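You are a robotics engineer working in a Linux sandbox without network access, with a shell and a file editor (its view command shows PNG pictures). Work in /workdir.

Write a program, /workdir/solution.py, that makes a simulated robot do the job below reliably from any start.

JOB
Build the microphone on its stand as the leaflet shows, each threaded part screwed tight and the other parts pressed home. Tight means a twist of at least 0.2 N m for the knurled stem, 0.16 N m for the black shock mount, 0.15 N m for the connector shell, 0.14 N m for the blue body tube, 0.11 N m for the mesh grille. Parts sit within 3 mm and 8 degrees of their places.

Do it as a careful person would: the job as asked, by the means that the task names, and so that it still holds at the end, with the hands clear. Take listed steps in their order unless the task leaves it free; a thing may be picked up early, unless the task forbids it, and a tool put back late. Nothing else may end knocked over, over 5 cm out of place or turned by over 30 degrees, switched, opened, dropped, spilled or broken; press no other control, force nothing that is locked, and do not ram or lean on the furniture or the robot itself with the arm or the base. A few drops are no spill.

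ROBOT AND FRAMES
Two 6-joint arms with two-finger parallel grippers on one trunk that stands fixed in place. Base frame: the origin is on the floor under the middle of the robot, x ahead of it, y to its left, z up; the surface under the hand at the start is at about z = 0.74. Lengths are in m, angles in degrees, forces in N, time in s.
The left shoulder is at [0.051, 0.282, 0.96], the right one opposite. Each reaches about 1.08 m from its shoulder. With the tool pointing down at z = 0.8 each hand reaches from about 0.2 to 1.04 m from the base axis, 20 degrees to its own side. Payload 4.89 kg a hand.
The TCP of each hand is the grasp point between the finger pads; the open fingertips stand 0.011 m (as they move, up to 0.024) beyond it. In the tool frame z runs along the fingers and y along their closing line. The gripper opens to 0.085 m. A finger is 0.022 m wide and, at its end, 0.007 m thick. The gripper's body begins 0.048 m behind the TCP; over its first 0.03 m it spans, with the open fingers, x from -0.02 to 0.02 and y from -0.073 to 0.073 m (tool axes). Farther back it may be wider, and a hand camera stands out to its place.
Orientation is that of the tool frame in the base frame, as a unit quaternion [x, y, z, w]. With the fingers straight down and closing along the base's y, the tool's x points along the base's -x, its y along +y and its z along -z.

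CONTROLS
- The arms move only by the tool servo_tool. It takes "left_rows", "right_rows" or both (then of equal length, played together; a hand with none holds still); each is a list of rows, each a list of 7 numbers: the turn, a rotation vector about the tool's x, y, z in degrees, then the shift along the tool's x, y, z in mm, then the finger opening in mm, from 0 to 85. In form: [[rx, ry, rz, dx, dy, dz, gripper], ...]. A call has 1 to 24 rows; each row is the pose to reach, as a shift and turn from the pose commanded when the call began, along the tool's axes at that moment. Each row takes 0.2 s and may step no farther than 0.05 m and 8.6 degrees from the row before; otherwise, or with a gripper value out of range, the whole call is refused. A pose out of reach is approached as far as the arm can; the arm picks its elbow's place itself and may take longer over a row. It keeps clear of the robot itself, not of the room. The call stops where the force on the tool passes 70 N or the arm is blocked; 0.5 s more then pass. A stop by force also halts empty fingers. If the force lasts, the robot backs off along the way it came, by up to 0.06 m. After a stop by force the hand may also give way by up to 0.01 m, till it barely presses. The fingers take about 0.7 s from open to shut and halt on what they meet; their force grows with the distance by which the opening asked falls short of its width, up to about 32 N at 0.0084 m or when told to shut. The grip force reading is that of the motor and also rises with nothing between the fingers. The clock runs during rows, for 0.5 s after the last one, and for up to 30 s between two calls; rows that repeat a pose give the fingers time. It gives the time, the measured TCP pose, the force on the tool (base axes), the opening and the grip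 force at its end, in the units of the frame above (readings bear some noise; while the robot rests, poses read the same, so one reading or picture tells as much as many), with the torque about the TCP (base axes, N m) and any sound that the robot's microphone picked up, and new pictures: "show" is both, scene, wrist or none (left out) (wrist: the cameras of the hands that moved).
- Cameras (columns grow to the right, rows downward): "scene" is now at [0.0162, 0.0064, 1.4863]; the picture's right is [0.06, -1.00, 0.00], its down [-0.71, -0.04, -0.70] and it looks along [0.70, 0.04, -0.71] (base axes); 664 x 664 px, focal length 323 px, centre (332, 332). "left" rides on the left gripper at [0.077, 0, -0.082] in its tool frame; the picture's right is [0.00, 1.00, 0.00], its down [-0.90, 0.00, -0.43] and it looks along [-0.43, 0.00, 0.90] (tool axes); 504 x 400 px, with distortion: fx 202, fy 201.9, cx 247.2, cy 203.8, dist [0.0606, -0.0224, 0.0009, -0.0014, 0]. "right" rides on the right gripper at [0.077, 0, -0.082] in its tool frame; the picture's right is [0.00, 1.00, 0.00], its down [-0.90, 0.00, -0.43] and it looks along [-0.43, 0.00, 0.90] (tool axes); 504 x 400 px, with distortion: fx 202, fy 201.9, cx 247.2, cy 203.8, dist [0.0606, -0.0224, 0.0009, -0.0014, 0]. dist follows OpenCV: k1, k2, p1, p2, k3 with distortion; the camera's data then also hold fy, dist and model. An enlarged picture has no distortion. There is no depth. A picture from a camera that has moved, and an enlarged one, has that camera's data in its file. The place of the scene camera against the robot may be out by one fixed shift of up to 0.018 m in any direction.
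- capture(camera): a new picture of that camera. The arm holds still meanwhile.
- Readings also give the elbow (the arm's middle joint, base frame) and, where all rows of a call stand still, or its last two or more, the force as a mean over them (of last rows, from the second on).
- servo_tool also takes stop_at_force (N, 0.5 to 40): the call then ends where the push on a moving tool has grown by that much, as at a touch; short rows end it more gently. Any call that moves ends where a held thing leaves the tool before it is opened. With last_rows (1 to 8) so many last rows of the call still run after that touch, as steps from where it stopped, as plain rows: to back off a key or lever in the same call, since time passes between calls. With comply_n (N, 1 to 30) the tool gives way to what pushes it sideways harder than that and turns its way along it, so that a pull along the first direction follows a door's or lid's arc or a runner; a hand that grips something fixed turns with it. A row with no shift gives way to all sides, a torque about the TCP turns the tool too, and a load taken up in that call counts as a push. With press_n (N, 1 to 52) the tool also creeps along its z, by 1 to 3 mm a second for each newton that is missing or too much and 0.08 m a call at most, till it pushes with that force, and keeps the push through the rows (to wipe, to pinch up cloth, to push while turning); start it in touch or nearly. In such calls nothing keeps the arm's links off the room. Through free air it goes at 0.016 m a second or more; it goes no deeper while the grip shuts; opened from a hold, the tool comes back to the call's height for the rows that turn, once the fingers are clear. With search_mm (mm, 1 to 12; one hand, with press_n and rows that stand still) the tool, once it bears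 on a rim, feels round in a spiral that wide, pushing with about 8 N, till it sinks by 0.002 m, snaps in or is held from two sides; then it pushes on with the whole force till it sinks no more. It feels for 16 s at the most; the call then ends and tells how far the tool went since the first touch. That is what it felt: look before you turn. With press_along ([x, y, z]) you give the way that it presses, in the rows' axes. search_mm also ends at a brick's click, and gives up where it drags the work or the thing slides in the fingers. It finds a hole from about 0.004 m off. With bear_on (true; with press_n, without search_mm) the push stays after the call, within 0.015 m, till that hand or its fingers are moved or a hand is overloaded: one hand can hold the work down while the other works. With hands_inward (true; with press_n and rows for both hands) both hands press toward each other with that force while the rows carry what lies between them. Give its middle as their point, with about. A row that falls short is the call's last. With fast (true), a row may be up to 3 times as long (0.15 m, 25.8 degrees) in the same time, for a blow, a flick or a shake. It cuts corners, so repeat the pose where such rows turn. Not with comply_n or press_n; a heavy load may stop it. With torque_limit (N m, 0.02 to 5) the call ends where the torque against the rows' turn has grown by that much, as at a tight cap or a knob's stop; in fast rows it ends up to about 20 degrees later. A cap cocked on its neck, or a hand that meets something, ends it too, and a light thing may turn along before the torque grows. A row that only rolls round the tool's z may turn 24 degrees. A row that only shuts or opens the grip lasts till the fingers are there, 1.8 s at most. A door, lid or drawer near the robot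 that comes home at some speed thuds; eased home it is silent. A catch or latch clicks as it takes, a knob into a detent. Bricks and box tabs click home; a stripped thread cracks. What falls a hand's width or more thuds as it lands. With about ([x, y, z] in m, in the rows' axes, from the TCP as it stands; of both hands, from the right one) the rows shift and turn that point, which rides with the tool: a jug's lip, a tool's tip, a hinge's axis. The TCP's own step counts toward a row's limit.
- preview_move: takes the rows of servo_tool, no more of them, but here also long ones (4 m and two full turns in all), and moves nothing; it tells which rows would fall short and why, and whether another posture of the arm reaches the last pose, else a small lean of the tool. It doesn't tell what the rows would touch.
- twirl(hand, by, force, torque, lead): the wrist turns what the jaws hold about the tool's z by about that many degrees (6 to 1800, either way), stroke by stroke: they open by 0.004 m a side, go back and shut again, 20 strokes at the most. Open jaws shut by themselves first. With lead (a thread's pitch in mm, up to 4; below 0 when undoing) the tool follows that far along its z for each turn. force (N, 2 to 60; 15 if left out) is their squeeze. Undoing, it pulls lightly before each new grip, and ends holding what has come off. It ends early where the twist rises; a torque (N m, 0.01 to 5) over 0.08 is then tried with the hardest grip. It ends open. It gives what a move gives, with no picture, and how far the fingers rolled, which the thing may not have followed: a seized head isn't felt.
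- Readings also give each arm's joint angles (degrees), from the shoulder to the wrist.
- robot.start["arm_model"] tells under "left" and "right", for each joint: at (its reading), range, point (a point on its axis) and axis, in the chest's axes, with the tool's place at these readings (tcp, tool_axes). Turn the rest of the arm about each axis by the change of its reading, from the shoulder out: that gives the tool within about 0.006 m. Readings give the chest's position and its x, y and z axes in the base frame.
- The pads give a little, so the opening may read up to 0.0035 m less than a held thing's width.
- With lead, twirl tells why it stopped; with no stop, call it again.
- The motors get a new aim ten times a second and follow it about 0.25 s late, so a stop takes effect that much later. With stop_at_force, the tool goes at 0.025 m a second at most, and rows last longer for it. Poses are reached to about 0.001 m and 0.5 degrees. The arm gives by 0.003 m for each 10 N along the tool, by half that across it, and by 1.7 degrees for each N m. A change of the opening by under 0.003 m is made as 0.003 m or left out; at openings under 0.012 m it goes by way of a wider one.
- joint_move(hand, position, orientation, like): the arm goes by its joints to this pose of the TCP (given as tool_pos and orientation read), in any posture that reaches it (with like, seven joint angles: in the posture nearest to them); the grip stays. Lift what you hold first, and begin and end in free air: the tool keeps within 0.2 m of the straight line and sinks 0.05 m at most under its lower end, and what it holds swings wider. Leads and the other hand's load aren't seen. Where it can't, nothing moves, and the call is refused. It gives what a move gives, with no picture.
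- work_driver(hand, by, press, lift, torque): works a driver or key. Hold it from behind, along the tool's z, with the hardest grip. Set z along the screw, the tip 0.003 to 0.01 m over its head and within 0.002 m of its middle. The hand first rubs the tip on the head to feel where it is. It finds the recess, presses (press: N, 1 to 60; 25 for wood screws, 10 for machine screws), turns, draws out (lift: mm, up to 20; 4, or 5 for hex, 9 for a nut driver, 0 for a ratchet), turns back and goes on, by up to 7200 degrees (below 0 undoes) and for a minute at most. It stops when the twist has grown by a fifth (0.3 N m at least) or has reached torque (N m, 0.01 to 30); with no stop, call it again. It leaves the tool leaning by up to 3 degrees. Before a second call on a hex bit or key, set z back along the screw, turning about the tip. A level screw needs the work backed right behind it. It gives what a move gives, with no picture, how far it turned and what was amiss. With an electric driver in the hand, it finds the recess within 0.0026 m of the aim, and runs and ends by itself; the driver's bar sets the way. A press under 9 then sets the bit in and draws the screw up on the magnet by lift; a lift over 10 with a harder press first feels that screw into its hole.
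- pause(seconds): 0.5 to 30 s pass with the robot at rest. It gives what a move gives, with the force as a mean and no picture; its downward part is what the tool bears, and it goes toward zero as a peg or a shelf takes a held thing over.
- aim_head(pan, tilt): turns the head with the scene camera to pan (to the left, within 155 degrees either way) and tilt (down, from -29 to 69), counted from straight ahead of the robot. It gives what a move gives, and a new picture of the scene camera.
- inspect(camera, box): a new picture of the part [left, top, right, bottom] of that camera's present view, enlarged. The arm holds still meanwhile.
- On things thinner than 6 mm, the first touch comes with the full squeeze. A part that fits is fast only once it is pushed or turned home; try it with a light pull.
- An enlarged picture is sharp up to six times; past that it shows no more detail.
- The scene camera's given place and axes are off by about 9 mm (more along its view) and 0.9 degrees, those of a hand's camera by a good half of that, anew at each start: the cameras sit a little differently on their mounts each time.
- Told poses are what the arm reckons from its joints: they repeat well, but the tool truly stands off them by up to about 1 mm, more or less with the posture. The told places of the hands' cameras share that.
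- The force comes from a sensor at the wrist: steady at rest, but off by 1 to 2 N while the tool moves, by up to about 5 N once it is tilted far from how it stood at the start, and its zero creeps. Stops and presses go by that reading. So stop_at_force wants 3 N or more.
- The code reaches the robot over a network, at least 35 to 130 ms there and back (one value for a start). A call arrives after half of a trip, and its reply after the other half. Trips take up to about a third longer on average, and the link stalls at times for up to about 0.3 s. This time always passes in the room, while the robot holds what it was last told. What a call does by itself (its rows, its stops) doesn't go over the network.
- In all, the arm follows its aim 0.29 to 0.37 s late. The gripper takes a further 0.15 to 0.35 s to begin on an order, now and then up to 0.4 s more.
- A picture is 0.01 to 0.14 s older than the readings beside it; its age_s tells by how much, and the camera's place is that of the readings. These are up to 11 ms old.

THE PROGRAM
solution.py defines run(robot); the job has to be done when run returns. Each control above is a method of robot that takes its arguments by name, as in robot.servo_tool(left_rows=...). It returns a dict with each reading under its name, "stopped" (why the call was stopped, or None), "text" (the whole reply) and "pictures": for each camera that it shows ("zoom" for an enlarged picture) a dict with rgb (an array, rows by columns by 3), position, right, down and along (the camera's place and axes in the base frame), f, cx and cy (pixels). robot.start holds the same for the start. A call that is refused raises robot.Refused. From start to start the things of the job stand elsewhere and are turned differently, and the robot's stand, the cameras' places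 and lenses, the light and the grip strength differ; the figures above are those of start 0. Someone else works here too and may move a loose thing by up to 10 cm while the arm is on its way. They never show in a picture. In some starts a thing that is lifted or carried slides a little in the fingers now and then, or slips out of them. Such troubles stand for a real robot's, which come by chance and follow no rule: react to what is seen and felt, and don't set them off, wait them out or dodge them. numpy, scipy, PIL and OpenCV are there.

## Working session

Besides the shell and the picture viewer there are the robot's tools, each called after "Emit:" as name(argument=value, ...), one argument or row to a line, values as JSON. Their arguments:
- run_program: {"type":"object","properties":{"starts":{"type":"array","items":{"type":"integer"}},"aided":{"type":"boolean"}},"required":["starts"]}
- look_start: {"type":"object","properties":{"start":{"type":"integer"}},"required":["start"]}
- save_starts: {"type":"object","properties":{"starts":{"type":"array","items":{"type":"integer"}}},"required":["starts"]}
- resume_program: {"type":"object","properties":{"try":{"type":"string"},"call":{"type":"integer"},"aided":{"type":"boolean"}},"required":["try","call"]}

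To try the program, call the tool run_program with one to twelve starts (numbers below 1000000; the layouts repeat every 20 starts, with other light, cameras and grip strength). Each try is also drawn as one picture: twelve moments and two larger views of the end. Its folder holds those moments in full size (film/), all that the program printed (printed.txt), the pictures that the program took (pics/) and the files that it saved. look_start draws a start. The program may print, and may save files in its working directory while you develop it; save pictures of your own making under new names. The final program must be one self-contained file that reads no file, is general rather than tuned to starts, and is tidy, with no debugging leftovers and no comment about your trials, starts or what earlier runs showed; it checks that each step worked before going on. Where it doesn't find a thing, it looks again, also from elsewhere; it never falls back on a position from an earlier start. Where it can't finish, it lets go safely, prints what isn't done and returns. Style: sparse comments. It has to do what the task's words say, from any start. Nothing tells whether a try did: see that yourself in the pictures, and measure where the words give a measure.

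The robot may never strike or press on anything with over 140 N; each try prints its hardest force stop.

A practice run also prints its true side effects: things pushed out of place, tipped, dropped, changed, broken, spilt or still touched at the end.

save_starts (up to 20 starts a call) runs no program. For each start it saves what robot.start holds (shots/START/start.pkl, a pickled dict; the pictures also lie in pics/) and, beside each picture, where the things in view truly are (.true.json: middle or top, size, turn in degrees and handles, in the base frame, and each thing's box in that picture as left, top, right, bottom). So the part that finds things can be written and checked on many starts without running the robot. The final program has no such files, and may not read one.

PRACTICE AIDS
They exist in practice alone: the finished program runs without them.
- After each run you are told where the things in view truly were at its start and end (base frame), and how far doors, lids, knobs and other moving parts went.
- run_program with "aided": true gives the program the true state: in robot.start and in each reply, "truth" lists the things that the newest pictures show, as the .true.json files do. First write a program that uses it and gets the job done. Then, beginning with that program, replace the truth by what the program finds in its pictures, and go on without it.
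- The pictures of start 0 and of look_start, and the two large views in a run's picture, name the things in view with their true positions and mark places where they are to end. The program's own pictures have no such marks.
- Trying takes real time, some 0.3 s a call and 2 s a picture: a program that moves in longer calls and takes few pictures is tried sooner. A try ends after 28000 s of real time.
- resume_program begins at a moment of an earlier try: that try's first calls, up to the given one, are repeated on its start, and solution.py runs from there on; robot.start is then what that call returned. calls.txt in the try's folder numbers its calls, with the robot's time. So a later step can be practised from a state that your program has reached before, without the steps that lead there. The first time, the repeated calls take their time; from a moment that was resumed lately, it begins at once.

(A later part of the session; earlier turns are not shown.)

```bash
cd /workdir; cat src/d_parts.py src/e_vision.py
```

```text
# ---------------------------------------------------------------- the things of the job

TABLE = 0.74
BOARD = TABLE + 0.012
BOARD_HALF = np.array([0.4, 0.265])
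HOLDER = np.array([300, -190])
SOCKET = 62
LEAFLET = pose([0, 0.141, 0.134], turn(EX, -30))

# Heights of the part's bottom over the board in mm: when home, when set on loosely, and when it misses and
# meets the rim. Then the grasp from above: closing line, width and fingertip height in mm. Then the push that
# gets it to enter and the one that gets it home (N), or the twist that makes it tight (N m).
Joint = namedtuple("Joint", "name seat rest rim line width tips nudge push twist keyed", defaults=(0, 0, 0, False))
JOINTS = [
    Joint("damper", 21, 21, 41, None, 42, 1.8, nudge=8, push=14),
    Joint("stem", 30.5, 33.5, 41, None, 26, 7, twist=0.42),
    Joint("mount", 58.7, 61.7, 68, None, 55, 21, twist=0.45),
    Joint("shell", 74, 77, 89, None, 48, 16, twist=0.5),
    Joint("transformer", 109.3, 117, 117, None, 34, 3, nudge=20, push=26, keyed=True),
    Joint("circuit board", 125.7, 133, 133, EY, 2, 35, nudge=20, push=26, keyed=True),
    Joint("tube", 102, 105, 108.5, None, 47.8, 58, twist=0.36),
    Joint("deck", 183, 184.5, 188.5, None, 22, 9.8, push=26),
    Joint("capsule", 203, 211, 211, EY, 9, 18, nudge=13, push=20, keyed=True),
    Joint("grille", 182, 185, 190.5, None, 50.3, 45, twist=0.3),
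    Joint("pop screen", 23, 24.5, 37, EY, 11.6, 228, push=20, keyed=True),
]

# Mean and spread of red over blue, green over both, and brightness, as logarithms against the board's mat.
COLOURS = {
    "mat": ((0, 0, -0.05), (0.14, 0.05, 0.3)), "shade": ((-0.25, 0.06, -0.55), (0.16, 0.05, 0.3)),
    "wood": ((0.7, 0.02, 0), (0.2, 0.05, 0.35)),
    "black": ((-0.08, 0.08, -1.5), (0.22, 0.12, 0.5)), "dark": ((0, 0.14, -1.0), (0.22, 0.07, 0.45)),
    "steel": ((0.1, 0.05, -0.5), (0.33, 0.07, 0.45)), "cream": ((0.45, 0, 0.3), (0.22, 0.06, 0.4)),
    "gold": ((1.25, 0.29, -0.8), (0.45, 0.11, 0.5)), "copper": ((1.55, 0.06, -0.6), (0.5, 0.08, 0.45)),
    "red": ((1.5, -0.5, -0.7), (0.4, 0.12, 0.5)), "green": ((-0.1, 0.7, -0.7), (0.3, 0.22, 0.4)),
    "blue": ((-1.1, 0.06, -0.9), (0.3, 0.12, 0.35)),
}

PIECES = {
    "bench": [Box("mat", (794, 524, 1), (0, 0, -0.5)), Box("cream", (421, 3, 297), T=LEAFLET),
              Box("black", (24, 14, 15), (*HOLDER, 7.5)), rod("wood", 9, 0, 11, -270, -164),
              rod("wood", 6, 0, 10, 150, -15), rod("wood", 4, 0, 10, 142, -185), rod("wood", 4, 0, 10, 158, -185)],
    "foot": [Lathe("dark", (0, 0), (164, 0), (164, 15), (154, 21), (0, 21)), rod("steel", 8.7, 21, 41),
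             *slotted("dark", (24, 16, 15.2), (15, 6.6), (0, -SOCKET, 28.6))],
    "damper": [Lathe("red", (11.2, 0), (42, 0), (42, 9.2), (11.2, 9.2), (11.2, 0))],
    "stem": [Lathe("steel", (0, 12), (10.5, 12), (10.5, 0), (26, 0), (26, 27), (24.2, 28), (0, 28)),
             rod("steel", 9.3, 28, 38)],
    "mount": [Lathe("black", (0, 12), (55, 12), (55, 30.4), (49.5, 30.4), (49.5, 14.4), (0, 14.4)),
              Lathe("steel", (79, 10.5), (90.5, 10.5)), rod("black", 24, 0, 12)],
    "shell": [Lathe("steel", (0, 0), (48, 0), (48, 26.7), (45.7, 27.9), (0, 27.9)),
              Lathe("gold", (40.2, 27.9), (38.2, 35), (6, 35), (6, 42.8), (0, 42.8))],
    "transformer": [rod("copper", 34, 0, 15.4), *(rod("gold", 4, 15.4, 24.5, x) for x in (-8, 8))],
    "circuit board": [Box("dark", (28, 11, 10), (0, 0, 5)), Box("green", (30, 2, 39), (0, 0, 29.5)),
                      *(Box("red", (8.5, 3.5, 11), (7 * s, 2.75 * s, 20)) for s in (-1, 1)),
                      *(Box("dark", (9, 1.5, 8), (-6 * s, 1.75 * s, 20)) for s in (-1, 1))],
    "tube": [Lathe("blue", (41, 79), (41, 0), (47.8, 0), (47.8, 79), (43.7, 79)),
             Lathe("gold", (43.7, 79), (43.7, 86.8), (41, 86.8), (41, 79))],
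    "deck": [Lathe("cream", (0, 0), (40.3, 0), (40.3, 6), (44, 6), (44, 8.2), (22, 8.2), (22, 19.2), (0, 19.2)),
             rod("gold", 5.8, 19.2, 27)],
    "capsule": [rod("black", 14, 0, 11), Lathe("gold", (0, -4.5), (32, -4.5), (32, 4.5), (0, 4.5), T=facing(26)),
                *(Lathe("cream", (21.5, y), (26.5, y), T=facing(26)) for y in (-4.8, 4.8))],
    "grille": [Lathe("steel", (0, 70), (46, 70), (46, 0), (50.5, 0), (50.5, 13.6), (50.2, 71.5), (0, 71.5))],
    "pop screen": [Box("steel", (14, 5, 14), (0, 0, 7)), Box("black", (21, 12, 14), (0, 0, 21)), rod("black", 9.5, 28, 162),
                   Lathe("black", (76, -5.8), (87.5, -5.8), (87.5, 5.8), (76, 5.8), (76, -5.8), T=facing(204)),
                   Lathe("black", (0, 0), (76, 0), T=facing(204))],
}

# Lines that help to tell a part, but are too dense to measure by.
MARKS = {"grille": [Lathe("steel", (50.4, z)) for z in np.arange(17, 70, 6.8)],
         "stem": [Line(26.2, angle, 2, 26) for angle in range(0, 360, 24)]}

# Parts that mirror their surroundings show less plainly than others, by so much.
FAINT = {"stem": 0.2, "grille": 0.1}

# For parts that look much the same end for end: the height of the body's middle, and edges of the upper end alone.
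ENDS = {"stem": (14, [rod("steel", 9.5, 30, 38)]), "grille": (35.75, [Lathe("steel", (50.4, z)) for z in range(60, 70)])}

# The angles from upright at which a part can rest, the likeliest first; the plainest parts come first.
STANCES = {
    "foot": (0,), "pop screen": (90,), "damper": (0, 90), "tube": (90, 0, 180), "transformer": (0, 90, 149),
    "deck": (0, 134), "shell": (0, 90, 151), "circuit board": (92, 76, 0), "capsule": (95, 0), "mount": (0, 180),
    "grille": (90, 0, 180), "stem": (90, 0),
}
# ---------------------------------------------------------------- seeing

BINS = 8
STILL = np.zeros((1, 3), np.float32)
FIXED = 1e-3
JITTER = (0.05, 0.05, 0.1, 0.01, 0.01, 0.02)


class Thing:
    """The pieces of a rigid thing, and its pose where that is known."""

    def __init__(self, name):
        self.name, self.T, self.hint, self.seen_by, self.moves = name, None, None, None, 0
        self.pieces, self.solids, self.refuted = [], [], []
        self.round = all(isinstance(p, Lathe) and np.allclose(p.T, np.eye(4)) for p in PIECES[name])
        self.add(name, np.eye(4))

    def add(self, name, T):
        self.pieces += [(piece, T @ piece.T) for piece in PIECES[name]]
        self.solids += [solid.at(T @ piece.T) for piece in PIECES[name] for solid in piece.solids()]
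        self.hull = np.vstack([apply(P, piece.hull()) for piece, P in self.pieces])
        self.middle = (self.hull.min(axis=0) + self.hull.max(axis=0)) / 2
        self.reach = norm(self.hull - self.middle).max()

    def distance(self, points):
        """How far points, given in its own frame, lie outside the thing."""
        return np.min([solid.distance(points) for solid in self.solids], axis=0)

    @cached_property
    def balls(self):
        """Balls that cover the thing's surface."""
        spans = [np.linspace(low, high, int((high - low) / 0.011) + 2)
                 for low, high in zip(self.hull.min(axis=0) + 2 * MM, self.hull.max(axis=0) - 2 * MM)]
        points = np.stack(np.meshgrid(*spans), axis=-1).reshape(-1, 3)
        points = points[np.abs(self.distance(points) + 3 * MM) < 7 * MM]
        return np.column_stack([points, np.full(len(points), 2.5 * MM)])

    def lose(self, why="is not where it was"):
        self.refuted.append(self.centre())
        self.T = None
        raise Trouble(f"the {self.name} {why}")

    def placed(self, T=None):
        T = self.T if T is None else T
        return [(piece, T @ P) for piece, P in self.pieces]

    def centre(self, T=None):
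        return apply(self.T if T is None else T, self.middle[None])[..., 0, :]

    @property
    def tilt(self):
        return angle_between(axis_of(self.T), EZ)

    def resting(self, tilt, yaws):
        """Poses that rest on the level z = 0, with the thing's middle over the origin."""
        R = turn(EZ, np.asarray(yaws, float)) @ turn(EX, tilt)
        return pose(-(R @ self.middle) * [1, 1, 0] - EZ * (self.hull @ R[0, 2]).min(), R)

    def stances(self, tilts, step):
        spans = [360 if 0 < tilt < 180 or self.name == "foot" else 1 if self.round else 180 for tilt in tilts]
        return np.concatenate([self.resting(tilt, np.arange(0, span, step)) for tilt, span in zip(tilts, spans)])


class Eye:
    """A camera, with the pose by which it truly sits off its given place, and how it sees the mat's colour."""

    def __init__(self):
        self.fix, self.mat = np.eye(4), None


class View:
    """An undistorted picture, and the pieces of the robot that stand in it."""

    def __init__(self, picture, eye, blockers=()):
        axes = np.column_stack([picture[key] for key in ("right", "down", "along")])
        self.told = pose(picture["position"], Rotation.from_matrix(axes).as_matrix())
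        self.eye, self.blockers, self.jitter = eye, list(blockers), np.eye(4)
        self.f, self.c = picture["f"], np.array([picture["cx"], picture["cy"]]) - 0.5
        self.rgb = cv2.GaussianBlur(np.asarray(picture["rgb"], np.float32), (0, 0), 1.1)
        self.size = np.array(self.rgb.shape[1::-1])
        self.slopes = [cv2.Scharr(image, -1, *way, scale=1 / 32) for image in
                       (self.rgb, cv2.GaussianBlur(self.rgb, (0, 0), 3.5)) for way in ((1, 0), (0, 1))]
        self.noise = max(np.median(norm(self.slopes[0][::3, ::3])), 0.25)
        self._lines, self._maps = None, {}

    @property
    def T(self):
        return self.told @ self.eye.fix @ self.jitter

    def project(self, points):
        T = self.T
        q = (points - pos(T)) @ rot(T)
        return q[..., :2] / np.maximum(q[..., 2:], 1e-6) * self.f + self.c

    def rays(self, uv):
        return np.append((uv - self.c) / self.f, np.ones_like(uv[..., :1]), axis=-1) @ rot(self.T).T

    def shows(self, points, margin=3):
        uv = self.project(points)
        return np.all((uv > margin) & (uv < self.size - 1 - margin), axis=-1)

    def sees(self, points, others):
        eye = pos(self.T)
        return self.shows(points) & (first_hit(self.blockers + others, eye, points - eye)[0] > 1)

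    def pixel(self, point):
        """The width that a pixel covers at a point."""
        return max((point - pos(self.T)) @ axis_of(self.T), 0.02) / self.f

    def edges(self, thing, T, spacing, others=(), sources=None):
        """The thing's edge points that nothing hides, their normals in the picture, and how many there could be."""
        eye, placed = pos(self.T), thing.placed(T)
        sources = sources or placed
        found = [piece.edges((eye - pos(P)) @ rot(P), spacing) for piece, P in sources]
        points = np.vstack([apply(P, e[:, :3]) for e, (_, P) in zip(found, sources)])
        ways = np.vstack([e[:, 3:] @ rot(P).T for e, (_, P) in zip(found, sources)])
        along = (self.project(points + ways * 1e-4) - self.project(points)) * 1e4
        rays = points - eye
        own = first_hit(placed, eye, rays)[0] > 1 - 0.4 * MM / norm(rays)
        own &= norm(along) * norm(rays) / self.f > 0.3
        seen = own & (first_hit(others, eye, rays)[0] > 1 - 0.4 * MM / norm(rays))
        return points[seen], unit(along[seen])[:, ::-1] * [1, -1], own.sum()

    def surface(self, thing, T, count=9):
        """Points spread over the side of the thing that faces the camera, and the map of each one's colour."""
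        uv, placed = self.project(apply(T, thing.hull)), thing.placed(T)
        s = (np.arange(count) + 0.5) / count
        rays = self.rays(uv.min(axis=0) + np.ptp(uv, axis=0) * np.stack(np.meshgrid(s, s), -1).reshape(-1, 2))
        t, which = first_hit(placed, pos(self.T), rays)
        colours = np.array([BINS + 1 + list(COLOURS).index(piece.colour) for piece, _ in placed])
        return pos(self.T) + rays[which >= 0] * t[which >= 0, None], colours[which[which >= 0]]

    def sharpness(self, slopes, nx, ny):
        """The slope along a direction, and from 0 to 1 how much sharper it is than shading and noise."""
        def size(i, x, y):
            g = slopes[i] * x + slopes[i + 1] * y
            return np.sqrt(np.einsum("...i,...i", g, g))
        across = size(0, nx, ny)
        sharp = np.maximum(across - 0.7 * size(0, -ny, nx) - size(2, nx, ny) - 0.7 * self.noise, 0)
        return across, sharp / (sharp + 1.5 * self.noise)

    def maps(self, cell):
        """Evidence for an edge in each direction, in any, and for each colour, in cells of so many pixels."""
        if self._lines is None:
            angles = np.arange(BINS, dtype=np.float32) * np.float32(np.pi / BINS)
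            self._lines = [self.sharpness(self.slopes, np.cos(a), np.sin(a))[1] for a in angles]
        mat = self.eye.mat
        if (key := (cell, mat is None)) not in self._maps:
            maps = np.array([cv2.dilate(m, np.ones((cell | 1,) * 2))[::cell, ::cell] for m in self._lines])
            clutter = maps.mean(axis=0)
            grain = np.percentile(ndimage.uniform_filter(clutter, 5), 30)
            maps = [*(maps - grain - 0.14), clutter - grain]
            if mat is not None:
                r, g, b = np.moveaxis(np.log((self.rgb[::cell, ::cell] + 8) / (mat + 8)), -1, 0)
                shade = np.dstack([r - b, g - (r + b) / 2, (r + g + b) / 3])
                cost = np.array([np.sum(((shade - mean) / spread) ** 2 + 2 * np.log(spread), -1)
                                 for mean, spread in COLOURS.values()])
                maps += list(np.exp((cost.min(axis=0) - cost) / 4) - 0.5)
            maps = self._maps[key] = np.array(maps, np.float32)
            maps[:, [0, -1]] = maps[:, :, [0, -1]] = 0
        return self._maps[key]

    def lookup(self, cell, layers, points, shifts=STILL):
        """The mean of the maps at the points, for each shift along the camera's axes."""
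        maps, T = self.maps(cell), self.T
        q = ((points - pos(T)) @ rot(T)).astype(np.float32)
        scale = np.float32(self.f / cell) / np.maximum(q[:, 2] + shifts[:, 2:], np.float32(0.01))
        u, v = (np.clip((q[:, i] + shifts[:, i:i + 1]) * scale + np.float32(self.c[i] / cell + 0.5),
                        0, maps.shape[2 - i] - 1).astype(np.int32) for i in (0, 1))
        index = (layers.astype(np.int32) * maps.shape[1] + v) * maps.shape[2] + u
        return maps.take(index).sum(axis=1) / max(len(points), 1)

    def halo(self, thing, T, cell):
        """Points that the picture shows just outside the thing's outline."""
        uv, ways = self.project(apply(T, thing.hull)), turn(EZ, np.arange(0, 360, 15.0))[:, :2, 0]
        outline, px = uv[(uv @ ways.T).argmax(axis=0)], self.pixel(thing.centre(T))
        uv = [outline + s * (np.roll(outline, -1, axis=0) - outline) + ways * (cell + margin * MM / px)
              for s, margin in ((0, 2), (0.5, 2), (0.25, 5), (0.75, 5), (0, 8), (0.5, 8))]
        return pos(self.T) + self.rays(np.vstack(uv)) * px * self.f

    def evidence(self, thing, T, cell, shifts=STILL, others=(), grain=9, loose=False):
        """How much the picture speaks for the thing at a pose. A loose thing should have plain ground round it."""
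        sources = thing.placed(T) + [(mark, T) for mark in MARKS.get(thing.name, [])]
        points, normals, count = self.edges(thing, T, thing.reach / grain, others, sources)
        share, eye = min(1, len(normals) / (0.5 * count + 1)), pos(self.T)
        score = share * self.lookup(cell, direction_bin(normals), points, shifts)
        if self.eye.mat is not None:
            points, colours = self.surface(thing, T, grain)
            seen = first_hit(others, eye, points - eye)[0] > 1
            score += share * (1.5 if loose else 0.7) * self.lookup(cell, colours[seen], points[seen], shifts)
            if loose:
                halo = self.halo(thing, T, cell)
                halo = halo[np.isinf(first_hit(others, eye, halo - eye)[0])]
                score -= 2.5 * self.lookup(cell, np.full(len(halo), BINS), halo, shifts) + 0.65
                score -= 0.8 * self.lookup(cell, np.resize(colours, len(halo)), halo, shifts)
        return score

    def imprint(self, thing, T):
        """Points along the thing's edges in its own frame, their normals in the picture, and the slopes there."""
        points, normals, _ = self.edges(thing, T, MM, self.blockers)
        across = normals @ rot(self.T)[:, :2].T
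        points, normals = np.vstack([points + across * side * 0.7 * MM for side in (-1, 0, 1)]), np.tile(normals, (3, 1))
        shown = self.shows(points, 8)
        return apply(inv(T), points[shown]), normals[shown], self.slopes_at(points[None, shown], normals[shown])[0]

    def slopes_at(self, points, normals):
        uv = self.project(points).astype(np.float32)
        return sum(cv2.remap(self.slopes[2 + i], uv, None, cv2.INTER_LINEAR) * normals[:, i, None] for i in (0, 1))

    def likeness(self, imprint, poses):
        """For each pose of a thing, how much the picture is like an imprint taken earlier: 1 at the most."""
        points, normals, old = imprint
        new = self.slopes_at(apply(poses, points), normals)
        alike = 2 * np.sum(old * new, -1) / (np.sum(old * old + new * new, -1) + self.noise ** 2)
        return np.maximum(alike, -0.5 * alike).mean(axis=-1)

    def peaks(self, uv, normals, span):
        """Offsets and weights of the edges that cross each normal within a span of pixels."""
        d = np.arange(-span - 1, span + 2)
        line = uv[:, None] + normals[:, None] * d[:, None]
        lines = [(line + normals[:, None, ::-1] * [side, -side]).astype(np.float32) for side in (-2, 0, 2)]
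        slopes = [sum(cv2.remap(slope, at, None, cv2.INTER_LINEAR) for at in lines) / 3 for slope in self.slopes]
        across, sharp = self.sharpness(slopes, normals[:, 0, None, None], normals[:, 1, None, None])
        a, b, c = across[:, :-2], across[:, 1:-1], across[:, 2:]
        offsets = d[1:-1] + np.clip((c - a) / np.maximum(4 * b - 2 * a - 2 * c, 1e-6), -0.5, 0.5)
        return offsets, sharp[:, 1:-1] * (b > a) * (b >= c)


def direction_bin(normals):
    return np.round(heading(normals) * BINS / 180).astype(int) % BINS


def grid(half_x, half_y, step):
    x, y = (np.arange(-round(half / step), round(half / step) + 1) * step for half in (half_x, half_y))
    return np.stack(np.meshgrid(x, y, [0.0]), axis=-1).reshape(-1, 3)


def rate(view, thing, starts, places, step, others=(), grain=9, loose=False):
    """The evidence for the thing in each start pose, shifted to each place."""
    scores = np.full((len(starts), len(places)), -2.0 * loose, np.float32)
    centres = places + thing.centre(starts).mean(axis=0)
    shown = np.flatnonzero(view.shows(centres))
    if len(shown):
        width = 0.4 * norm(centres[shown].mean(axis=0) - pos(view.T))
        patches = np.round((centres[shown] - centres[shown].mean(axis=0))[:, :2] / width)
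        for patch in np.unique(patches, axis=0):
            members = shown[np.all(patches == patch, axis=1)]
            middle = places[members].mean(axis=0)
            cell = max(1, round(step / view.pixel(centres[members].mean(axis=0))))
            shifts = ((places[members] - middle) @ rot(view.T)).astype(np.float32)
            for i, start in enumerate(starts):
                scores[i, members] = view.evidence(thing, shifted(start, middle), cell, shifts, others, grain, loose)
    return scores


def search(views, thing, starts, places, step, others=(), grain=12):
    """Puts the thing at the start pose and place with the most evidence in all views."""
    scores = sum(rate(view, thing, starts, places, step, view.blockers + list(others), grain) for view in views)
    i, j = np.unravel_index(scores.argmax(), scores.shape)
    thing.T = shifted(starts[i], places[j])
    return scores[i, j] / len(views)


def choose(views, thing, poses, marks, others=()):
    """Puts the thing at that one of the poses for which the given edges show best."""
    scores = np.zeros(len(poses))
    for view in views:
        cell = max(2, round(MM / view.pixel(thing.centre())))
        for i, T in enumerate(poses):
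            points, normals, _ = view.edges(thing, T, MM, view.blockers + list(others), [(mark, T) for mark in marks])
            scores[i] += view.lookup(cell, direction_bin(normals), points)[0] * len(points)
    thing.T = poses[scores.argmax()]


def fit(views, thing, play, span=2 * MM, others=(), eye_play=None, about=None):
    """Moves a thing, and with eye_play the camera too, until its edges lie on those of the pictures.

    play gives the expected shifts (mm) and turns (degrees) along the axes of the pose about.
    Returns how well the edges match in each view, from 0 to 1."""
    sigma = np.concatenate([play, eye_play or [FIXED] * 6] + [JITTER] * len(views))
    sigma *= np.tile(np.repeat([MM, np.pi / 180], 3), len(views) + 2)
    total, start, fix = np.zeros(len(sigma)), thing.T, views[0].eye.fix
    about = pose(thing.centre()) if about is None else about
    for reach in (span, span / 2, 0, 0):
        rows = []
        for i, view in enumerate(views):
            px = view.pixel(thing.centre())
            points, normals, _ = view.edges(thing, thing.T, max(5 * px, min(thing.reach / 45, 12 * px)), view.blockers + list(others))
            inside = view.shows(points, 5)
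            points, normals = points[inside], normals[inside]
            q = (points - pos(view.T)) @ rot(view.T)
            m = np.column_stack([normals, -np.sum(normals * q[:, :2], 1) / q[:, 2]]) * view.f / q[:, 2:]
            push = m @ rot(view.T).T
            J = np.zeros((len(points), len(sigma)))
            J[:, :6] = np.hstack([push @ rot(about), np.cross(points - pos(about), push) @ rot(about)])
            J[:, 6:12] = J[:, 12 + 6 * i:18 + 6 * i] = -np.hstack([m, np.cross(q, m)])
            rows.append((view, points, normals, J, max(reach / px, 3)))
        counts = np.array([len(row[1]) for row in rows])
        if counts.min() < 10:
            match = np.zeros(counts.sum())
            break
        widest = int(max(row[4] for row in rows) + 1)
        offsets, weights = map(np.vstack, zip(*(v.peaks(v.project(p), n, widest) for v, p, n, _, _ in rows)))
        J = np.vstack([row[3] for row in rows]) * sigma
        spread = np.repeat([row[4] / 2 for row in rows], counts)[:, None]
        x = np.zeros(len(sigma))
        for shrink in np.geomspace(1, 0.55, 8):
            near = weights * np.exp(-0.5 * ((offsets - (J @ x)[:, None]) / (spread * shrink)) ** 2)
            share = near / (near.sum(axis=1, keepdims=True) + 0.25) / 4
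            x = np.linalg.solve(J.T @ (J * share.sum(axis=1)[:, None]) + np.eye(len(x)),
                                J.T @ np.sum(share * offsets, axis=1) - total)
        match = (weights * np.exp(-0.5 * ((offsets - (J @ x)[:, None]) / 1.5) ** 2)).max(axis=1)
        total += x
        step = total * sigma
        thing.T = about @ twist(step[:6]) @ inv(about) @ start
        if eye_play:
            views[0].eye.fix = fix @ twist(step[6:12])
        for i, view in enumerate(views):
            view.jitter = twist(step[12 + 6 * i:18 + 6 * i])
    for view in views:
        view.jitter = np.eye(4)
    return np.array([part.sum() / max(len(part), 10) for part in np.split(match, np.cumsum(counts)[:-1])])
```

```bash
cd /workdir; cat src/f_hand.py
```

```text
# ---------------------------------------------------------------- moving a hand

SKIN = 3 * MM


class Hand:
    """One arm: its readings, the pose last commanded, what it holds, and moves that keep clear of the room."""

    def __init__(self, robot, name, world):
        self.robot, self.name, self.world, self.reply = robot, name, world, robot.start
        self.chain = Chain(robot.start["arm_model"][name], np.array(robot.start["chest position"]))
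        self.home = pose(PARKED * self.chain.mirror, DOWN)
        centres, radii = self.chain.balls(self.chain.inverse(self.home)[0])
        self.parked = np.column_stack([np.vstack([centres, apply(self.home, HAND_OUTLINE[:, :3])]),
                                       np.append(radii, HAND_OUTLINE[:, 3])])
        self.eye = Eye()
        self.aim, self.opening = self.pose, min(self.width, WIDEST)
        self.held = self.hold = self.imprint = self.down = self.other = None
        self.shunned = np.zeros((0, 4, 4))

    def read(self, key):
        return np.array(self.reply[f"{self.name}_{key}"])

    @property
    def pose(self):
        return pose(self.read("tool_pos"), Rotation.from_quat(self.read("orientation")).as_matrix())

    @property
    def width(self):
        return float(self.read("width"))

    @property
    def load(self):
        if self.held is None:
            return np.zeros((0, 4))
        return np.column_stack([apply(self.hold, self.held.balls[:, :3]), self.held.balls[:, 3]])

    def clearance(self, T, opening=None, ignore=(), margin=12 * MM):
        """For each pose the least distance to anything; below zero where it can't be taken."""
        opening = self.opening if opening is None else opening
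        q, slack = self.chain.inverse(T)
        room = np.minimum(slack * 0.01, self.world.height(apply(T, finger_corners(opening)), 0.7 * MM).min(axis=-1))
        solids, arm = self.world.solids(ignore), self.other.parked
        for balls, share in ((hand_balls(opening), 0.25), (None, 1), (np.vstack([finger_balls(opening), self.load]), 0)):
            ok = np.flatnonzero(room > -0.02)
            if len(ok):
                centres, radii = self.chain.balls(q[ok]) if balls is None else (apply(T[ok], balls[:, :3]), balls[:, 3])
                room[ok] = np.minimum(room[ok], self._room(centres, radii + share * margin, solids, arm))
        return room

    def _room(self, centres, radii, solids, arm):
        room = self.world.height(centres, radii).min(axis=-1)
        low, high = centres.min(axis=1) - radii.max(), centres.max(axis=1) + radii.max()

        def near(point, reach):
            return np.flatnonzero(norm(np.maximum(0, np.maximum(low - point, point - high))) < reach + 0.02)

        for solid in solids:
            if len(k := near(pos(solid.T), norm(solid.half))):
                room[k] = np.minimum(room[k], (solid.distance(centres[k]) - radii - SKIN).min(axis=-1))
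        for ball in arm:
            if len(k := near(ball[:3], ball[3] + 0.01)):
                room[k] = np.minimum(room[k], (norm(centres[k] - ball[:3]) - radii - ball[3] - 0.01).min(axis=-1))
        return np.minimum(room, 0.02)

    def effort(self, T):
        """How far the joints have to turn to reach each pose, in half turns."""
        return np.abs(self.chain.inverse(T)[0] - self.chain.inverse(self.aim)[0]).max(axis=-1) / 180

    def distrust(self, T):
        """How often something has gone wrong near each pose."""
        distance, angle = gap(T[:, None], self.shunned)
        return np.sum(np.exp(-(distance / 0.04) ** 2 - (angle / 25) ** 2), axis=-1)

    def fail(self, why):
        self.shunned = np.concatenate([self.shunned, self.aim[None]])
        self.aim = self.pose
        raise Trouble(why)

    def _arc(self, A, B):
        qa, qb = self.chain.inverse(A)[0], self.chain.inverse(B)[0]
        n = int(max(np.abs(qb - qa).max() / 2.5, gap(A, B)[0] / 0.01)) + 1
        path = self.chain.forward(qa + (qb - qa) * np.arange(1, n + 1)[:, None] / n)
        path[-1] = B
        return path

    @staticmethod
    def _line(A, B):
        distance, angle = gap(A, B)
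        return between(A, B, int(max(distance / 0.01, angle / 2.5)) + 1)

    def _roll(self, A, B):
        """The straight way with the last joint turning the way round that keeps it off its limits."""
        arc = self._arc(A, B)
        return pose(pos(between(A, B, len(arc))), rot(arc))

    def _routes(self, A, B, detours):
        yield [self._roll(A, B)]
        top = max(pos(A)[2], pos(B)[2])
        for rise in (0.0, 0.03, 0.06, 0.1, 0.15, 0.22, 0.3):
            for back_a, back_b in ((0, 0), (0.06, 0), (0, 0.06), (0.06, 0.06), (0.12, 0.12)):
                a, b = A @ pose([0, 0, -back_a]), B @ pose([0, 0, -back_b])
                a2, b2 = (shifted(T, EZ * max(0, top + rise - pos(T)[2])) for T in (a, b))
                yield [self._line(A, a), self._line(a, a2), self._roll(a2, b2), self._line(b2, b), self._line(b, B)]
        rng = np.random.default_rng(0)
        for _ in range(detours):
            a, b = (shifted(T, rng.normal(0, 0.05, 3) + EZ * rng.uniform(0.02, 0.25)) for T in (A, B))
            via = pose((pos(a) + pos(b)) / 2 + rng.normal(0, 0.08, 3) + EZ * 0.1, turn(EZ, rng.uniform(-90, 90)) @ DOWN)
            yield [self._line(A, a), self._arc(a, via), self._arc(via, b), self._line(b, B)]

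    def route(self, B, narrow=True):
        """The legs of a free way to B, or None. Near its ends a way needs no more room than they have."""
        ends = np.stack([self.aim, B])
        rooms = self.clearance(ends)
        for margin, detours in ((0.014, 20), (0.002, 200))[:(rooms[1] > -0.012) * (1 + narrow)]:
            for legs in self._routes(*ends, detours):
                path = np.concatenate(legs)
                wanted = np.full(len(path), margin)
                for T, room in zip(ends, rooms):
                    distance, angle = gap(path, T)
                    wanted = np.minimum(wanted, room - 2 * MM + 7 * margin * (distance + angle * MM))
                jumps = np.abs(np.diff(self.chain.inverse(np.concatenate([ends[:1], path]))[0], axis=0))
                if jumps.max() < 25 and all(np.all(self.clearance(path[k]) >= wanted[k])
                                            for k in (slice(None, None, 5), slice(None))):
                    return legs
        return None

    def park(self):
        if gap(self.aim, self.home)[0] > 0.01:
            self.travel(self.home)

    def travel(self, T, opening=None):
        """Goes to a pose by a free way. Only one hand at a time leaves its parking place."""
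        self.other.park()
        self.opening = self.opening if opening is None else opening
        legs = self.route(T)
        if legs is None:
            raise Trouble(f"the {self.name} hand has no free way")
        path = []
        for leg in legs:
            paces = np.cumsum(np.where(self.clearance(leg) < 0.012, 0.6, 0.33 if self.held else 0.25)[::-1])[::-1]
            path += list(leg[np.diff(np.ceil(paces), append=0) != 0])
        self.follow(path)

    def line(self, T, step=0.02):
        self.follow(between(self.aim, T, int(gap(self.aim, T)[0] / step) + 1))

    def follow(self, path):
        """Plays poses in free air, cut into steps that the controller accepts."""
        steps, last = [], self.aim
        for T in path:
            distance, angle = gap(last, T)
            if distance > 1e-5 or angle > 0.01:
                steps += list(between(last, T, int(max(distance / 0.045, angle / 8.2)) + 1))
            last = T
        for i in range(0, len(steps), 20):
            if self.servo(steps[i:i + 20]):
                self.fail(f"the {self.name} hand was stopped: {self.reply['stopped']}")
            distance, angle = gap(self.pose, self.aim)
            if distance > 0.01 or angle > 5:
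                self.fail(f"the {self.name} hand fell short")

    def servo(self, poses, **options):
        """One call of the controller; tells whether it was stopped."""
        local = inv(self.aim) @ np.array(poses)
        rows = np.column_stack([rotvec(rot(local)), pos(local) / MM, np.full(len(local), self.opening / MM)])
        try:
            self.reply = self.robot.servo_tool(**{f"{self.name}_rows": rows.tolist()}, **options)
        except self.robot.Refused as refusal:
            self.fail(f"a move of the {self.name} hand was refused: {refusal}")
        stopped = self.reply["stopped"]
        self.aim = self.pose if stopped or "press_n" in options else poses[-1]
        if self.held and stopped and "left the tool" in stopped:
            name, self.held.hint, self.held = self.held.name, pos(self.aim), None
            self.fail(f"the {name} slipped out of the fingers")
        return bool(stopped)

    def twirl(self, degrees, lead):
        """Turns what is between the fingers until it resists; returns the angle turned and whether it resisted."""
        self.reply = self.robot.twirl(hand=self.name, by=degrees, force=10, torque=0.08, lead=lead)
        self.aim, self.opening, stopped = self.pose, min(self.width, WIDEST), self.reply["stopped"]
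        if stopped and "twist" not in stopped:
            self.fail(f"the {self.name} hand could not turn the part: {stopped}")
        return abs(self.reply["fingers rolled"]), bool(stopped)

    def rest(self, seconds=0.5):
        self.reply = self.robot.pause(seconds=seconds)

    def settle(self, T):
        """Goes straight to a pose in free air, and takes out the drift between command and reading."""
        self.line(T, 0.01)
        self.rest()
        error = pos(self.pose) - pos(T)
        self.aim = pose(pos(T) + error * (0.5 if norm(error) < MM else 1), rot(self.pose))
        self.servo([T])

    def touch(self, way, step, force=4.0):
        """Shifts by a vector until the tool meets something, and tells whether it did."""
        start, count = self.aim, int(norm(way) / step) + 1
        path = between(start, shifted(start, way), count)
        for i in range(0, count, 24):
            if self.servo(path[i:i + 24], stop_at_force=force):
                if "commanded pose now lies on the row" in self.reply["stopped"]:
                    self.aim = shifted(start, unit(way) * ((pos(self.pose) - pos(start)) @ unit(way)))
                return True
        return False

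    def feel(self, T, step, force=5.0):
        """Goes straight to a pose, and tells whether something in the way stopped it twice at one place."""
        last = None
        for _ in range(4):
            if not self.touch(pos(T) - pos(self.aim), step, force):
                return False
            if last is not None and norm(pos(self.pose) - last) < 1.5 * MM:
                break
            last, step = pos(self.pose), min(step, MM)
        return True

    def press(self, force, rows=7):
        """Pushes straight down and eases off again; tells whether something was heard to snap in."""
        snapped = False
        for push, count in ((force, rows), (2, 6)):
            self.servo([self.aim] * count, press_n=push, press_along=(-EZ @ rot(self.aim)).tolist())
            snapped |= self.heard("snap")
        return snapped

    def heard(self, sound):
        return any(line.startswith("heard") and sound in line for line in self.reply["text"].splitlines())

    def grip(self, opening):
        self.opening = float(np.clip(opening, 0, WIDEST))
        self.servo([self.aim])

    def picture(self, point, radius):
        """An enlarged view of a ball round a point."""
        self.rest()
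        tool, lens = self.pose, self.robot.start["pictures"][self.name]
        x, y, z = apply(inv(tool @ CAMERA @ self.eye.fix), point[None])[0]
        r2 = (x * x + y * y) / z ** 2
        middle = np.array([x, y]) / z * (1 + lens["dist"][0] * r2 + lens["dist"][1] * r2 ** 2) * lens["f"]
        size = np.array(lens["rgb"].shape[1::-1])
        half = np.clip(lens["f"] * radius / z * (1 + r2 / 2) / size[1], 1 / 12, 1 / 2) * size
        middle = np.clip(middle + [lens["cx"], lens["cy"]], half, size - half)
        reply = self.robot.inspect(camera=self.name, box=np.r_[middle - half, middle + half].astype(int).tolist())
        return View(reply["pictures"]["zoom"], self.eye, [(piece, tool) for piece in finger_pieces(self.width)])
```

```bash
cd /workdir; cat src/g_world.py
```

```text
# ---------------------------------------------------------------- the bench and what lies on it

TRUNK = [Solid(pose([-0.05, 0, 0.4]), [0.26, 0.6, 0.4]), Solid(pose([-0.02, 0, 1.2]), [0.04, 0.4]),
         Solid(pose([-0.02, 0, 1.5]), [0.08, 0.06])]
SURROUNDINGS = [Solid(pose([0, 0.57, 0.5]), [2, 0.1, 1]), Solid(pose([1.17, 0, 0.5]), [0.1, 2, 1]),
                Solid(pose([-1.03, 0.1, 0]), [0.4, 0.4, 0.12])]
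FLAT = [3, 3, FIXED, FIXED, FIXED, 5]
STEP = 4 * MM
LIKELY, SURE, PLAIN = 0.3, 0.7, 1.1


class World:
    """Keeps the pose of every thing, and finds it out with the cameras."""

    def __init__(self, robot):
        self.robot, self.scene = robot, Eye()
        self.things = {name: Thing(name) for name in STANCES}
        self.bench, self.stack = Thing("bench"), self.things["foot"]
        left, right = self.hands = [Hand(robot, name, self) for name in ("left", "right")]
        left.other, right.other = right, left

    def known(self, ignore=()):
        return [thing for thing in self.things.values() if thing.T is not None and thing not in ignore]

    def missing(self):
        return [thing for thing in self.things.values()
                if thing.T is None and all(hand.held is not thing for hand in self.hands)]

    def placed(self, *ignore):
        return self.bench.placed()[1:] + [piece for thing in self.known(ignore) for piece in thing.placed()]

    def solids(self, ignore=()):
        return (TRUNK + [solid.at(self.bench.T) for solid in SURROUNDINGS + self.bench.solids[1:]]
                + [solid.at(thing.T) for thing in self.known(ignore) for solid in thing.solids])

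    def distance(self, points, ignore=()):
        return np.min([solid.distance(points) for solid in self.solids(ignore)], axis=0)

    def height(self, points, radii=0.0):
        """How far balls stay above the board or the table."""
        local = np.abs((points - pos(self.bench.T)) @ rot(self.bench.T))
        beyond = np.maximum(local[..., 0] - BOARD_HALF[0], local[..., 1] - BOARD_HALF[1])
        return points[..., 2] - radii - np.where(beyond < radii + 4 * MM, BOARD, TABLE)

    def below(self, points):
        return points - np.multiply.outer(self.height(points), EZ)

    def runway(self, thing):
        """How far a part could roll or creep before it tips over the board's edge."""
        if thing is self.stack or self.on_stack(thing):
            return np.inf
        inside = BOARD_HALF - np.abs(apply(inv(self.bench.T), thing.centre()[None])[0, :2])
        if not thing.round or abs(thing.tilt - 90) > 20:
            return inside[1] + 0.02
        return np.min(inside / np.maximum(np.abs(unit(np.cross(axis_of(thing.T), EZ) @ rot(self.bench.T))[:2]), 0.5))

    def hands_for(self, point):
        return self.hands if point[1] > 0 else self.hands[::-1]

    def begin(self):
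        for hand in self.hands:
            hand.follow([shifted(hand.aim, EZ * 0.06), hand.home])
        self.find_bench()
        tiles = self.tiles()
        self.find_in_holder(tiles)
        self.stack.T = self.find(tiles, self.stack, STANCES["foot"], self.places())[1]
        if self.stack.T is None:
            raise Trouble("the foot is not on the bench")
        wide = [self.calibrate(hand) for hand in self.hands]
        for span in (0.04, 0.02, 0.008, 0.004):
            fit(wide, self.bench, [20, 20, FIXED, FIXED, FIXED, 1.5], span, self.placed()[len(self.bench.pieces) - 1:])
        both = Thing("bench")
        both.T = self.bench.T
        both.add("foot", inv(self.bench.T) @ self.stack.T)
        for span, play in ((0.05, 12), (0.025, 8), (0.008, 5), (0.003, 3)):
            fit(tiles, both, [FIXED] * 6, span, eye_play=[play] * 3 + [play / 10] * 3)
        self.things["pop screen"].T = None
        self.find_rest(tiles)

    def find_bench(self):
        starts = pose([0, 0, BOARD], turn(EZ, np.arange(-114, -65, 2.0)))
        for pan in (None, 0, 20, -20):
            reply = self.robot.capture(camera="scene") if pan is None else self.robot.aim_head(pan=pan, tilt=50)
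            view = View(reply["pictures"]["scene"], self.scene)
            if search([view], self.bench, starts, grid(0.35, 0.35, 0.008) + [0.7, 0, 0], 0.008, grain=40) > 0.25:
                for span in (0.015, 0.006):
                    fit([view], self.bench, [15, 15, FIXED, FIXED, FIXED, 2], span, eye_play=[0.1, 0.1, 8, 1, 1, 1])
                return self.learn_mat(view)
        raise Trouble("the work board is not in sight")

    def learn_mat(self, view):
        points = apply(self.bench.T, grid(*(BOARD_HALF - 0.04), 0.01))
        u, v = view.project(points[view.sees(points, self.placed())]).astype(int).T
        view.eye.mat = np.median(view.rgb[v, u], axis=0)

    def calibrate(self, hand):
        """Learns from views of the foot how a hand's camera truly sits; returns a wide view of the bench."""
        foot, others = self.stack, self.placed(self.stack)
        views = self.look(hand, foot.centre(), 0.135, 4, 0.11, foot) + self.look(hand, foot.centre(), 0.12, 2, 0.22, foot)
        hand.eye.fix, start, places = np.eye(4), foot.T, []
        for view in views[:4]:
            search([view], foot, start[None], grid(0.06, 0.06, STEP), STEP, others, grain=20)
            places.append(pos(foot.T))
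        foot.T = pose(np.mean(places, axis=0), rot(start))
        for span in (0.016, 0.008, 0.003, 0.002, 0.001):
            if span == 0.002:
                self.find_socket(views)
            match = fit(views, foot, [8, 8, FIXED, FIXED, FIXED, 2], span, others, eye_play=[4, 4, 5, 0.6, 0.6, 0.6])
        if np.median(match) < 0.3:
            raise Trouble(f"the {hand.name} camera doesn't make out the foot")
        wide = hand.picture(foot.centre(), 1.0)
        self.learn_mat(wide)
        return wide

    def find_socket(self, views):
        poses = self.stack.T @ pose(R=turn(EZ, np.arange(0, 360, 2.0)))
        choose(views, self.stack, poses, PIECES["foot"][2:], self.placed(self.stack))

    def places(self):
        return self.below(apply(self.bench.T, grid(0.48, 0.285, STEP)))

    def tiles(self):
        """Enlarged views from the head that together cover the bench."""
        for hand in self.hands:
            hand.park()
        whole, tiles = View(self.robot.capture(camera="scene")["pictures"]["scene"], self.scene), []
        for x in (-0.32, 0, 0.32):
            for y in (-0.17, 0.11):
                uv = whole.project(apply(self.bench.T, Box("mat", (420, 350, 60), (x / MM, y / MM, 30)).hull()))
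                middle, half = (uv.min(axis=0) + uv.max(axis=0)) / 2, max(np.ptp(uv, axis=0).max() / 2, 55)
                box = np.clip(np.r_[middle - half, middle + half], 0, np.tile(whole.size, 2)).astype(int)
                tiles.append(View(self.robot.inspect(camera="scene", box=box.tolist())["pictures"]["zoom"], self.scene))
        return tiles

    def survey(self):
        """Finds anew every thing that isn't held; what the head can't see is taken to be where it was."""
        tiles = self.tiles()
        for thing in self.things.values():
            thing.seen_by = None
        for thing in [thing for thing in self.known() if not self.still_there(tiles, thing)]:
            thing.T, thing.hint = None, thing.centre()
        self.find_rest(tiles)

    def still_there(self, tiles, thing):
        view, others, T = facing_view(tiles, thing.centre()), self.placed(thing), thing.T
        if self.on_stack(thing) or view.sees(view.surface(thing, T)[0], others).mean() < 0.4:
            return True
        search([view], thing, T[None], grid(0.006, 0.006, 2 * MM), 2 * MM, others)
        there = self.rating([view], thing, fit([view], thing, FLAT, 2 * MM, others)) > LIKELY
        thing.T = T
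        return there

    def on_stack(self, thing):
        stack = self.stack
        return thing is not stack and stack.T is not None and stack.distance(pos(inv(stack.T) @ thing.T)) < 0.012 < (
            self.height(pos(thing.T)))

    def find_rest(self, tiles):
        """Finds what is missing; the hands look where the head is unsure, then where it can't see, then all over."""
        places = self.places()
        local = apply(inv(self.bench.T), places)
        likely = np.where((np.abs(local[:, 0]) < BOARD_HALF[0]) & (local[:, 1] < 0.08), 1.0, 0.05)
        unvisited = np.ones(len(places), bool)
        for count in range(30):
            if count < 10 and (count == 0 or all(thing.hint is None for thing in self.missing())):
                self.find_all(tiles, places[unvisited], SURE)
            if not self.missing():
                return
            if hinted := next((thing for thing in self.missing() if thing.hint is not None), None):
                point, hinted.hint = self.below(hinted.hint), None
            else:
                seen = np.any([self.shown(tile, places) for tile in tiles], axis=0)
                weights = likely * unvisited * np.where(seen, 0.03, 1) * (self.distance(places + EZ * 0.01) > 0.01)
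                weights = weights.reshape(-1, len(np.unique(local[:, 0].round(4))))
                point = places[ndimage.gaussian_filter(weights, 0.03 / STEP).argmax()]
            unvisited &= norm(places - point) > 0.03
            try:
                views = self.look(self.hands_for(point)[0], point + EZ * 0.015, 0.13, 1, 0.15)
            except Trouble:
                continue
            self.find_all(views, places, LIKELY)
            unvisited &= ~self.shown(views[0], places, 0.035)

    def shown(self, view, places, margin=0.015):
        others = self.placed()
        return np.all([view.sees(places + EZ * 0.015 + way * margin, others) for way in (EX, -EX, EY, -EY)], axis=0)

    def find_all(self, views, places, least):
        """Plain finds count at once, weaker ones where nothing else lies, and the weakest are kept as hints."""
        if self.things["pop screen"] in self.missing():
            self.find_in_holder(views)
        for kinds in (slice(0, 1), slice(1, None)):
            finds = [(*self.find(views, thing, STANCES[thing.name][kinds], places), thing)
                     for thing in self.missing() if STANCES[thing.name][kinds]]
            for rating, T, thing in sorted(finds, key=lambda find: -find[0]):
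                if thing.T is None and T is not None and self.has_room(thing, thing.centre(T)):
                    thing.T, thing.hint = (T, None) if rating >= least else (None, thing.centre(T))

    def has_room(self, thing, centres):
        return self.distance(centres) > 0.35 * np.ptp(thing.hull, axis=0).min()

    def find_in_holder(self, views):
        pop = self.things["pop screen"]
        pop.T = self.bench.T @ pose([*HOLDER * MM, 2 * MM])
        view, others = facing_view(views, pop.centre()), self.placed(pop)
        search([view], pop, pop.T[None], grid(0.016, 0.016, 2 * MM), 2 * MM, others)
        if self.rating([view], pop, fit([view], pop, FLAT, 4 * MM, others)) < LIKELY:
            pop.T = None

    def find(self, views, thing, tilts, places):
        """Searches the places for a thing, each in the view that shows it best; returns the best rating and pose."""
        others, starts = self.placed(), thing.stances(tilts, 12)
        lift = thing.centre(starts).mean(axis=0)
        places = places[self.has_room(thing, places + lift)]
        owners = np.abs([view.project(places + lift) / view.size - 0.5 for view in views]).max(axis=-1).argmin(axis=0)
        scores = np.full(len(places), -2.0)
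        for k, view in enumerate(views):
            own = np.flatnonzero(owners == k)
            own = own[np.isinf(first_hit(view.blockers + others, pos(view.T), places[own] + lift - pos(view.T))[0])]
            scores[own] = rate(view, thing, starts, places[own], STEP, loose=True).max(axis=0)
        best, found = LIKELY, None
        for _ in range(8):
            j = scores.argmax()
            if scores[j] < -0.6 or best > PLAIN:
                break
            scores[norm(places - places[j]) < 0.012] = -2
            rating = self.locate([views[owners[j]]], thing, tilts, places[j], 0.006)
            rating -= 0.15 * sum(norm(thing.centre() - place) < 0.015 for place in thing.refuted)
            if rating > best:
                best, found = rating, thing.T
        thing.T, thing.hint = (found, None) if best > PLAIN else (None, thing.hint)
        return best, found

    def locate(self, views, thing, tilts, place, half):
        """Fits a resting thing near a place; returns how well it fits."""
        others = self.placed(thing)
        search(views, thing, thing.stances(tilts, 6), place + grid(half, half, 2 * MM), 2 * MM, others)
        fit(views, thing, FLAT, 3 * MM, others)
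        if thing.name in ENDS and abs(thing.tilt - 90) < 20:
            middle, marks = ENDS[thing.name]
            choose(views, thing, [thing.T, thing.T @ pose([0, 0, 2 * middle * MM], turn(EY, 180))], marks, others)
        return self.rating(views, thing, fit(views, thing, FLAT, 1.5 * MM, others))

    def rating(self, views, thing, match):
        """Under 0.3 by chance, and about 1 or more where a loose thing is plainly at its pose."""
        others, centre = self.placed(thing), thing.centre()
        evidence = [view.evidence(thing, thing.T, max(2, round(MM / view.pixel(centre))), STILL,
                                  view.blockers + others, 16, loose=True) for view in views]
        return np.mean(evidence) + np.mean(match) + FAINT.get(thing.name, 0)

    def look(self, hand, point, radius, count=2, distance=0.07, thing=None):
        """Views of a point from different sides, with the tool as upright and near as may be."""
        leans = [(0, EX)] + [(lean, turn(EZ, bearing)[0]) for lean in (20, 40) for bearing in range(0, 360, 45)]
        R = np.concatenate([turn(axis, lean) @ turn(EZ, np.arange(0, 360, 30.0)) @ DOWN for lean, axis in leans])
        aims = [(x, 0, distance + more) for x in (0, 0.06) for more in (0, 0.035, 0.08, 0.14)]
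        poses = np.concatenate([pose(point - R @ aim, R) for aim in aims])
        costs = np.repeat([10 * x + 12 * (z - distance) for x, _, z in aims], len(R))
        costs = costs + angle_between(axis_of(poses), -EZ) / 15
        eyes, others = pos(poses @ CAMERA), self.placed(thing)
        for offset in 0.3 * min(radius, 0.05) * np.array([EX, -EX, EY, -EY]):
            costs += first_hit(others, point + offset, eyes - point - offset)[0] < 1
        if thing is not None:
            costs += 4 * (first_hit(thing.placed(), point, eyes - point)[0] < 1) * (thing.distance(
                apply(inv(thing.T), point[None]))[0] > 0)
        views, hand.opening = [], WIDEST
        for _ in range(count):
            total = costs + 0.3 * hand.effort(poses) + 3 * hand.distrust(poses)
            for view in views:
                total += 3 * np.exp(-(angle_between(eyes - point, pos(view.T) - point) / 32) ** 2)
            T = next((T for T in free_poses(hand, poses[np.argsort(total)], 0.012) if hand.route(T)), None)
            if T is None:
                raise Trouble(f"the {hand.name} hand has no place to look from")
            hand.travel(T)
            views.append(hand.picture(point, radius))
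        return views

    def sight(self, hand, thing):
        """Measures a loose part from close by."""
        before, centre, tilt = thing.T, thing.centre(), thing.tilt
        views = self.look(hand, centre, thing.reach + 0.02, 2, 0.05 + centre[2] - BOARD, thing)
        stances = STANCES[thing.name]
        for tilts in ([stance for stance in stances if abs(stance - tilt) < 25] or stances, stances):
            rating = self.locate(views, thing, tilts, self.below(centre), 0.018)
            resting = thing.T
            for span in (6 * MM, 3 * MM, 1.5 * MM):
                match = fit(views, thing, [3, 3, 3, 6, 6, 3], span, self.placed(thing))
            leaning = self.rating(views, thing, match)
            if leaning < rating + 0.1 or angle_between(axis_of(resting), axis_of(thing.T)) < 3:
                thing.T = resting
            if max(rating, leaning) > LIKELY:
                thing.seen_by = hand
                return
        thing.T = before
        thing.lose()

    def sight_foot(self, hand):
        """Measures where the foot stands and how it is turned."""
        foot = pos(self.stack.T) + EZ * 0.02
        views = self.look(hand, foot, 0.11, 2, 0.09 + 0.5 * self.stack.hull[:, 2].max())
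        self.sight_stack(hand, views, 0.014)
        self.find_socket(views)
        fit(views, self.stack, FLAT, 2 * MM, self.placed(self.stack))

    def sight_stack(self, hand, views, half=0.008):
        stack, others = self.stack, self.placed(self.stack)
        search(views, stack, stack.T[None], grid(half, half, 2 * MM), 2 * MM, others, grain=30)
        for span in (3 * MM, 1.5 * MM):
            match = fit(views, stack, [3, 3, FIXED, FIXED, FIXED, 1], span, others)
        if np.mean(match) < 0.25:
            stack.lose()
        stack.seen_by = hand


def facing_view(views, point):
    return min(views, key=lambda view: np.abs(view.project(point) / view.size - 0.5).max())


def free_poses(hand, poses, room):
    for i in range(0, len(poses), 100):
        yield from poses[i:i + 100][hand.clearance(poses[i:i + 100]) > room]
```

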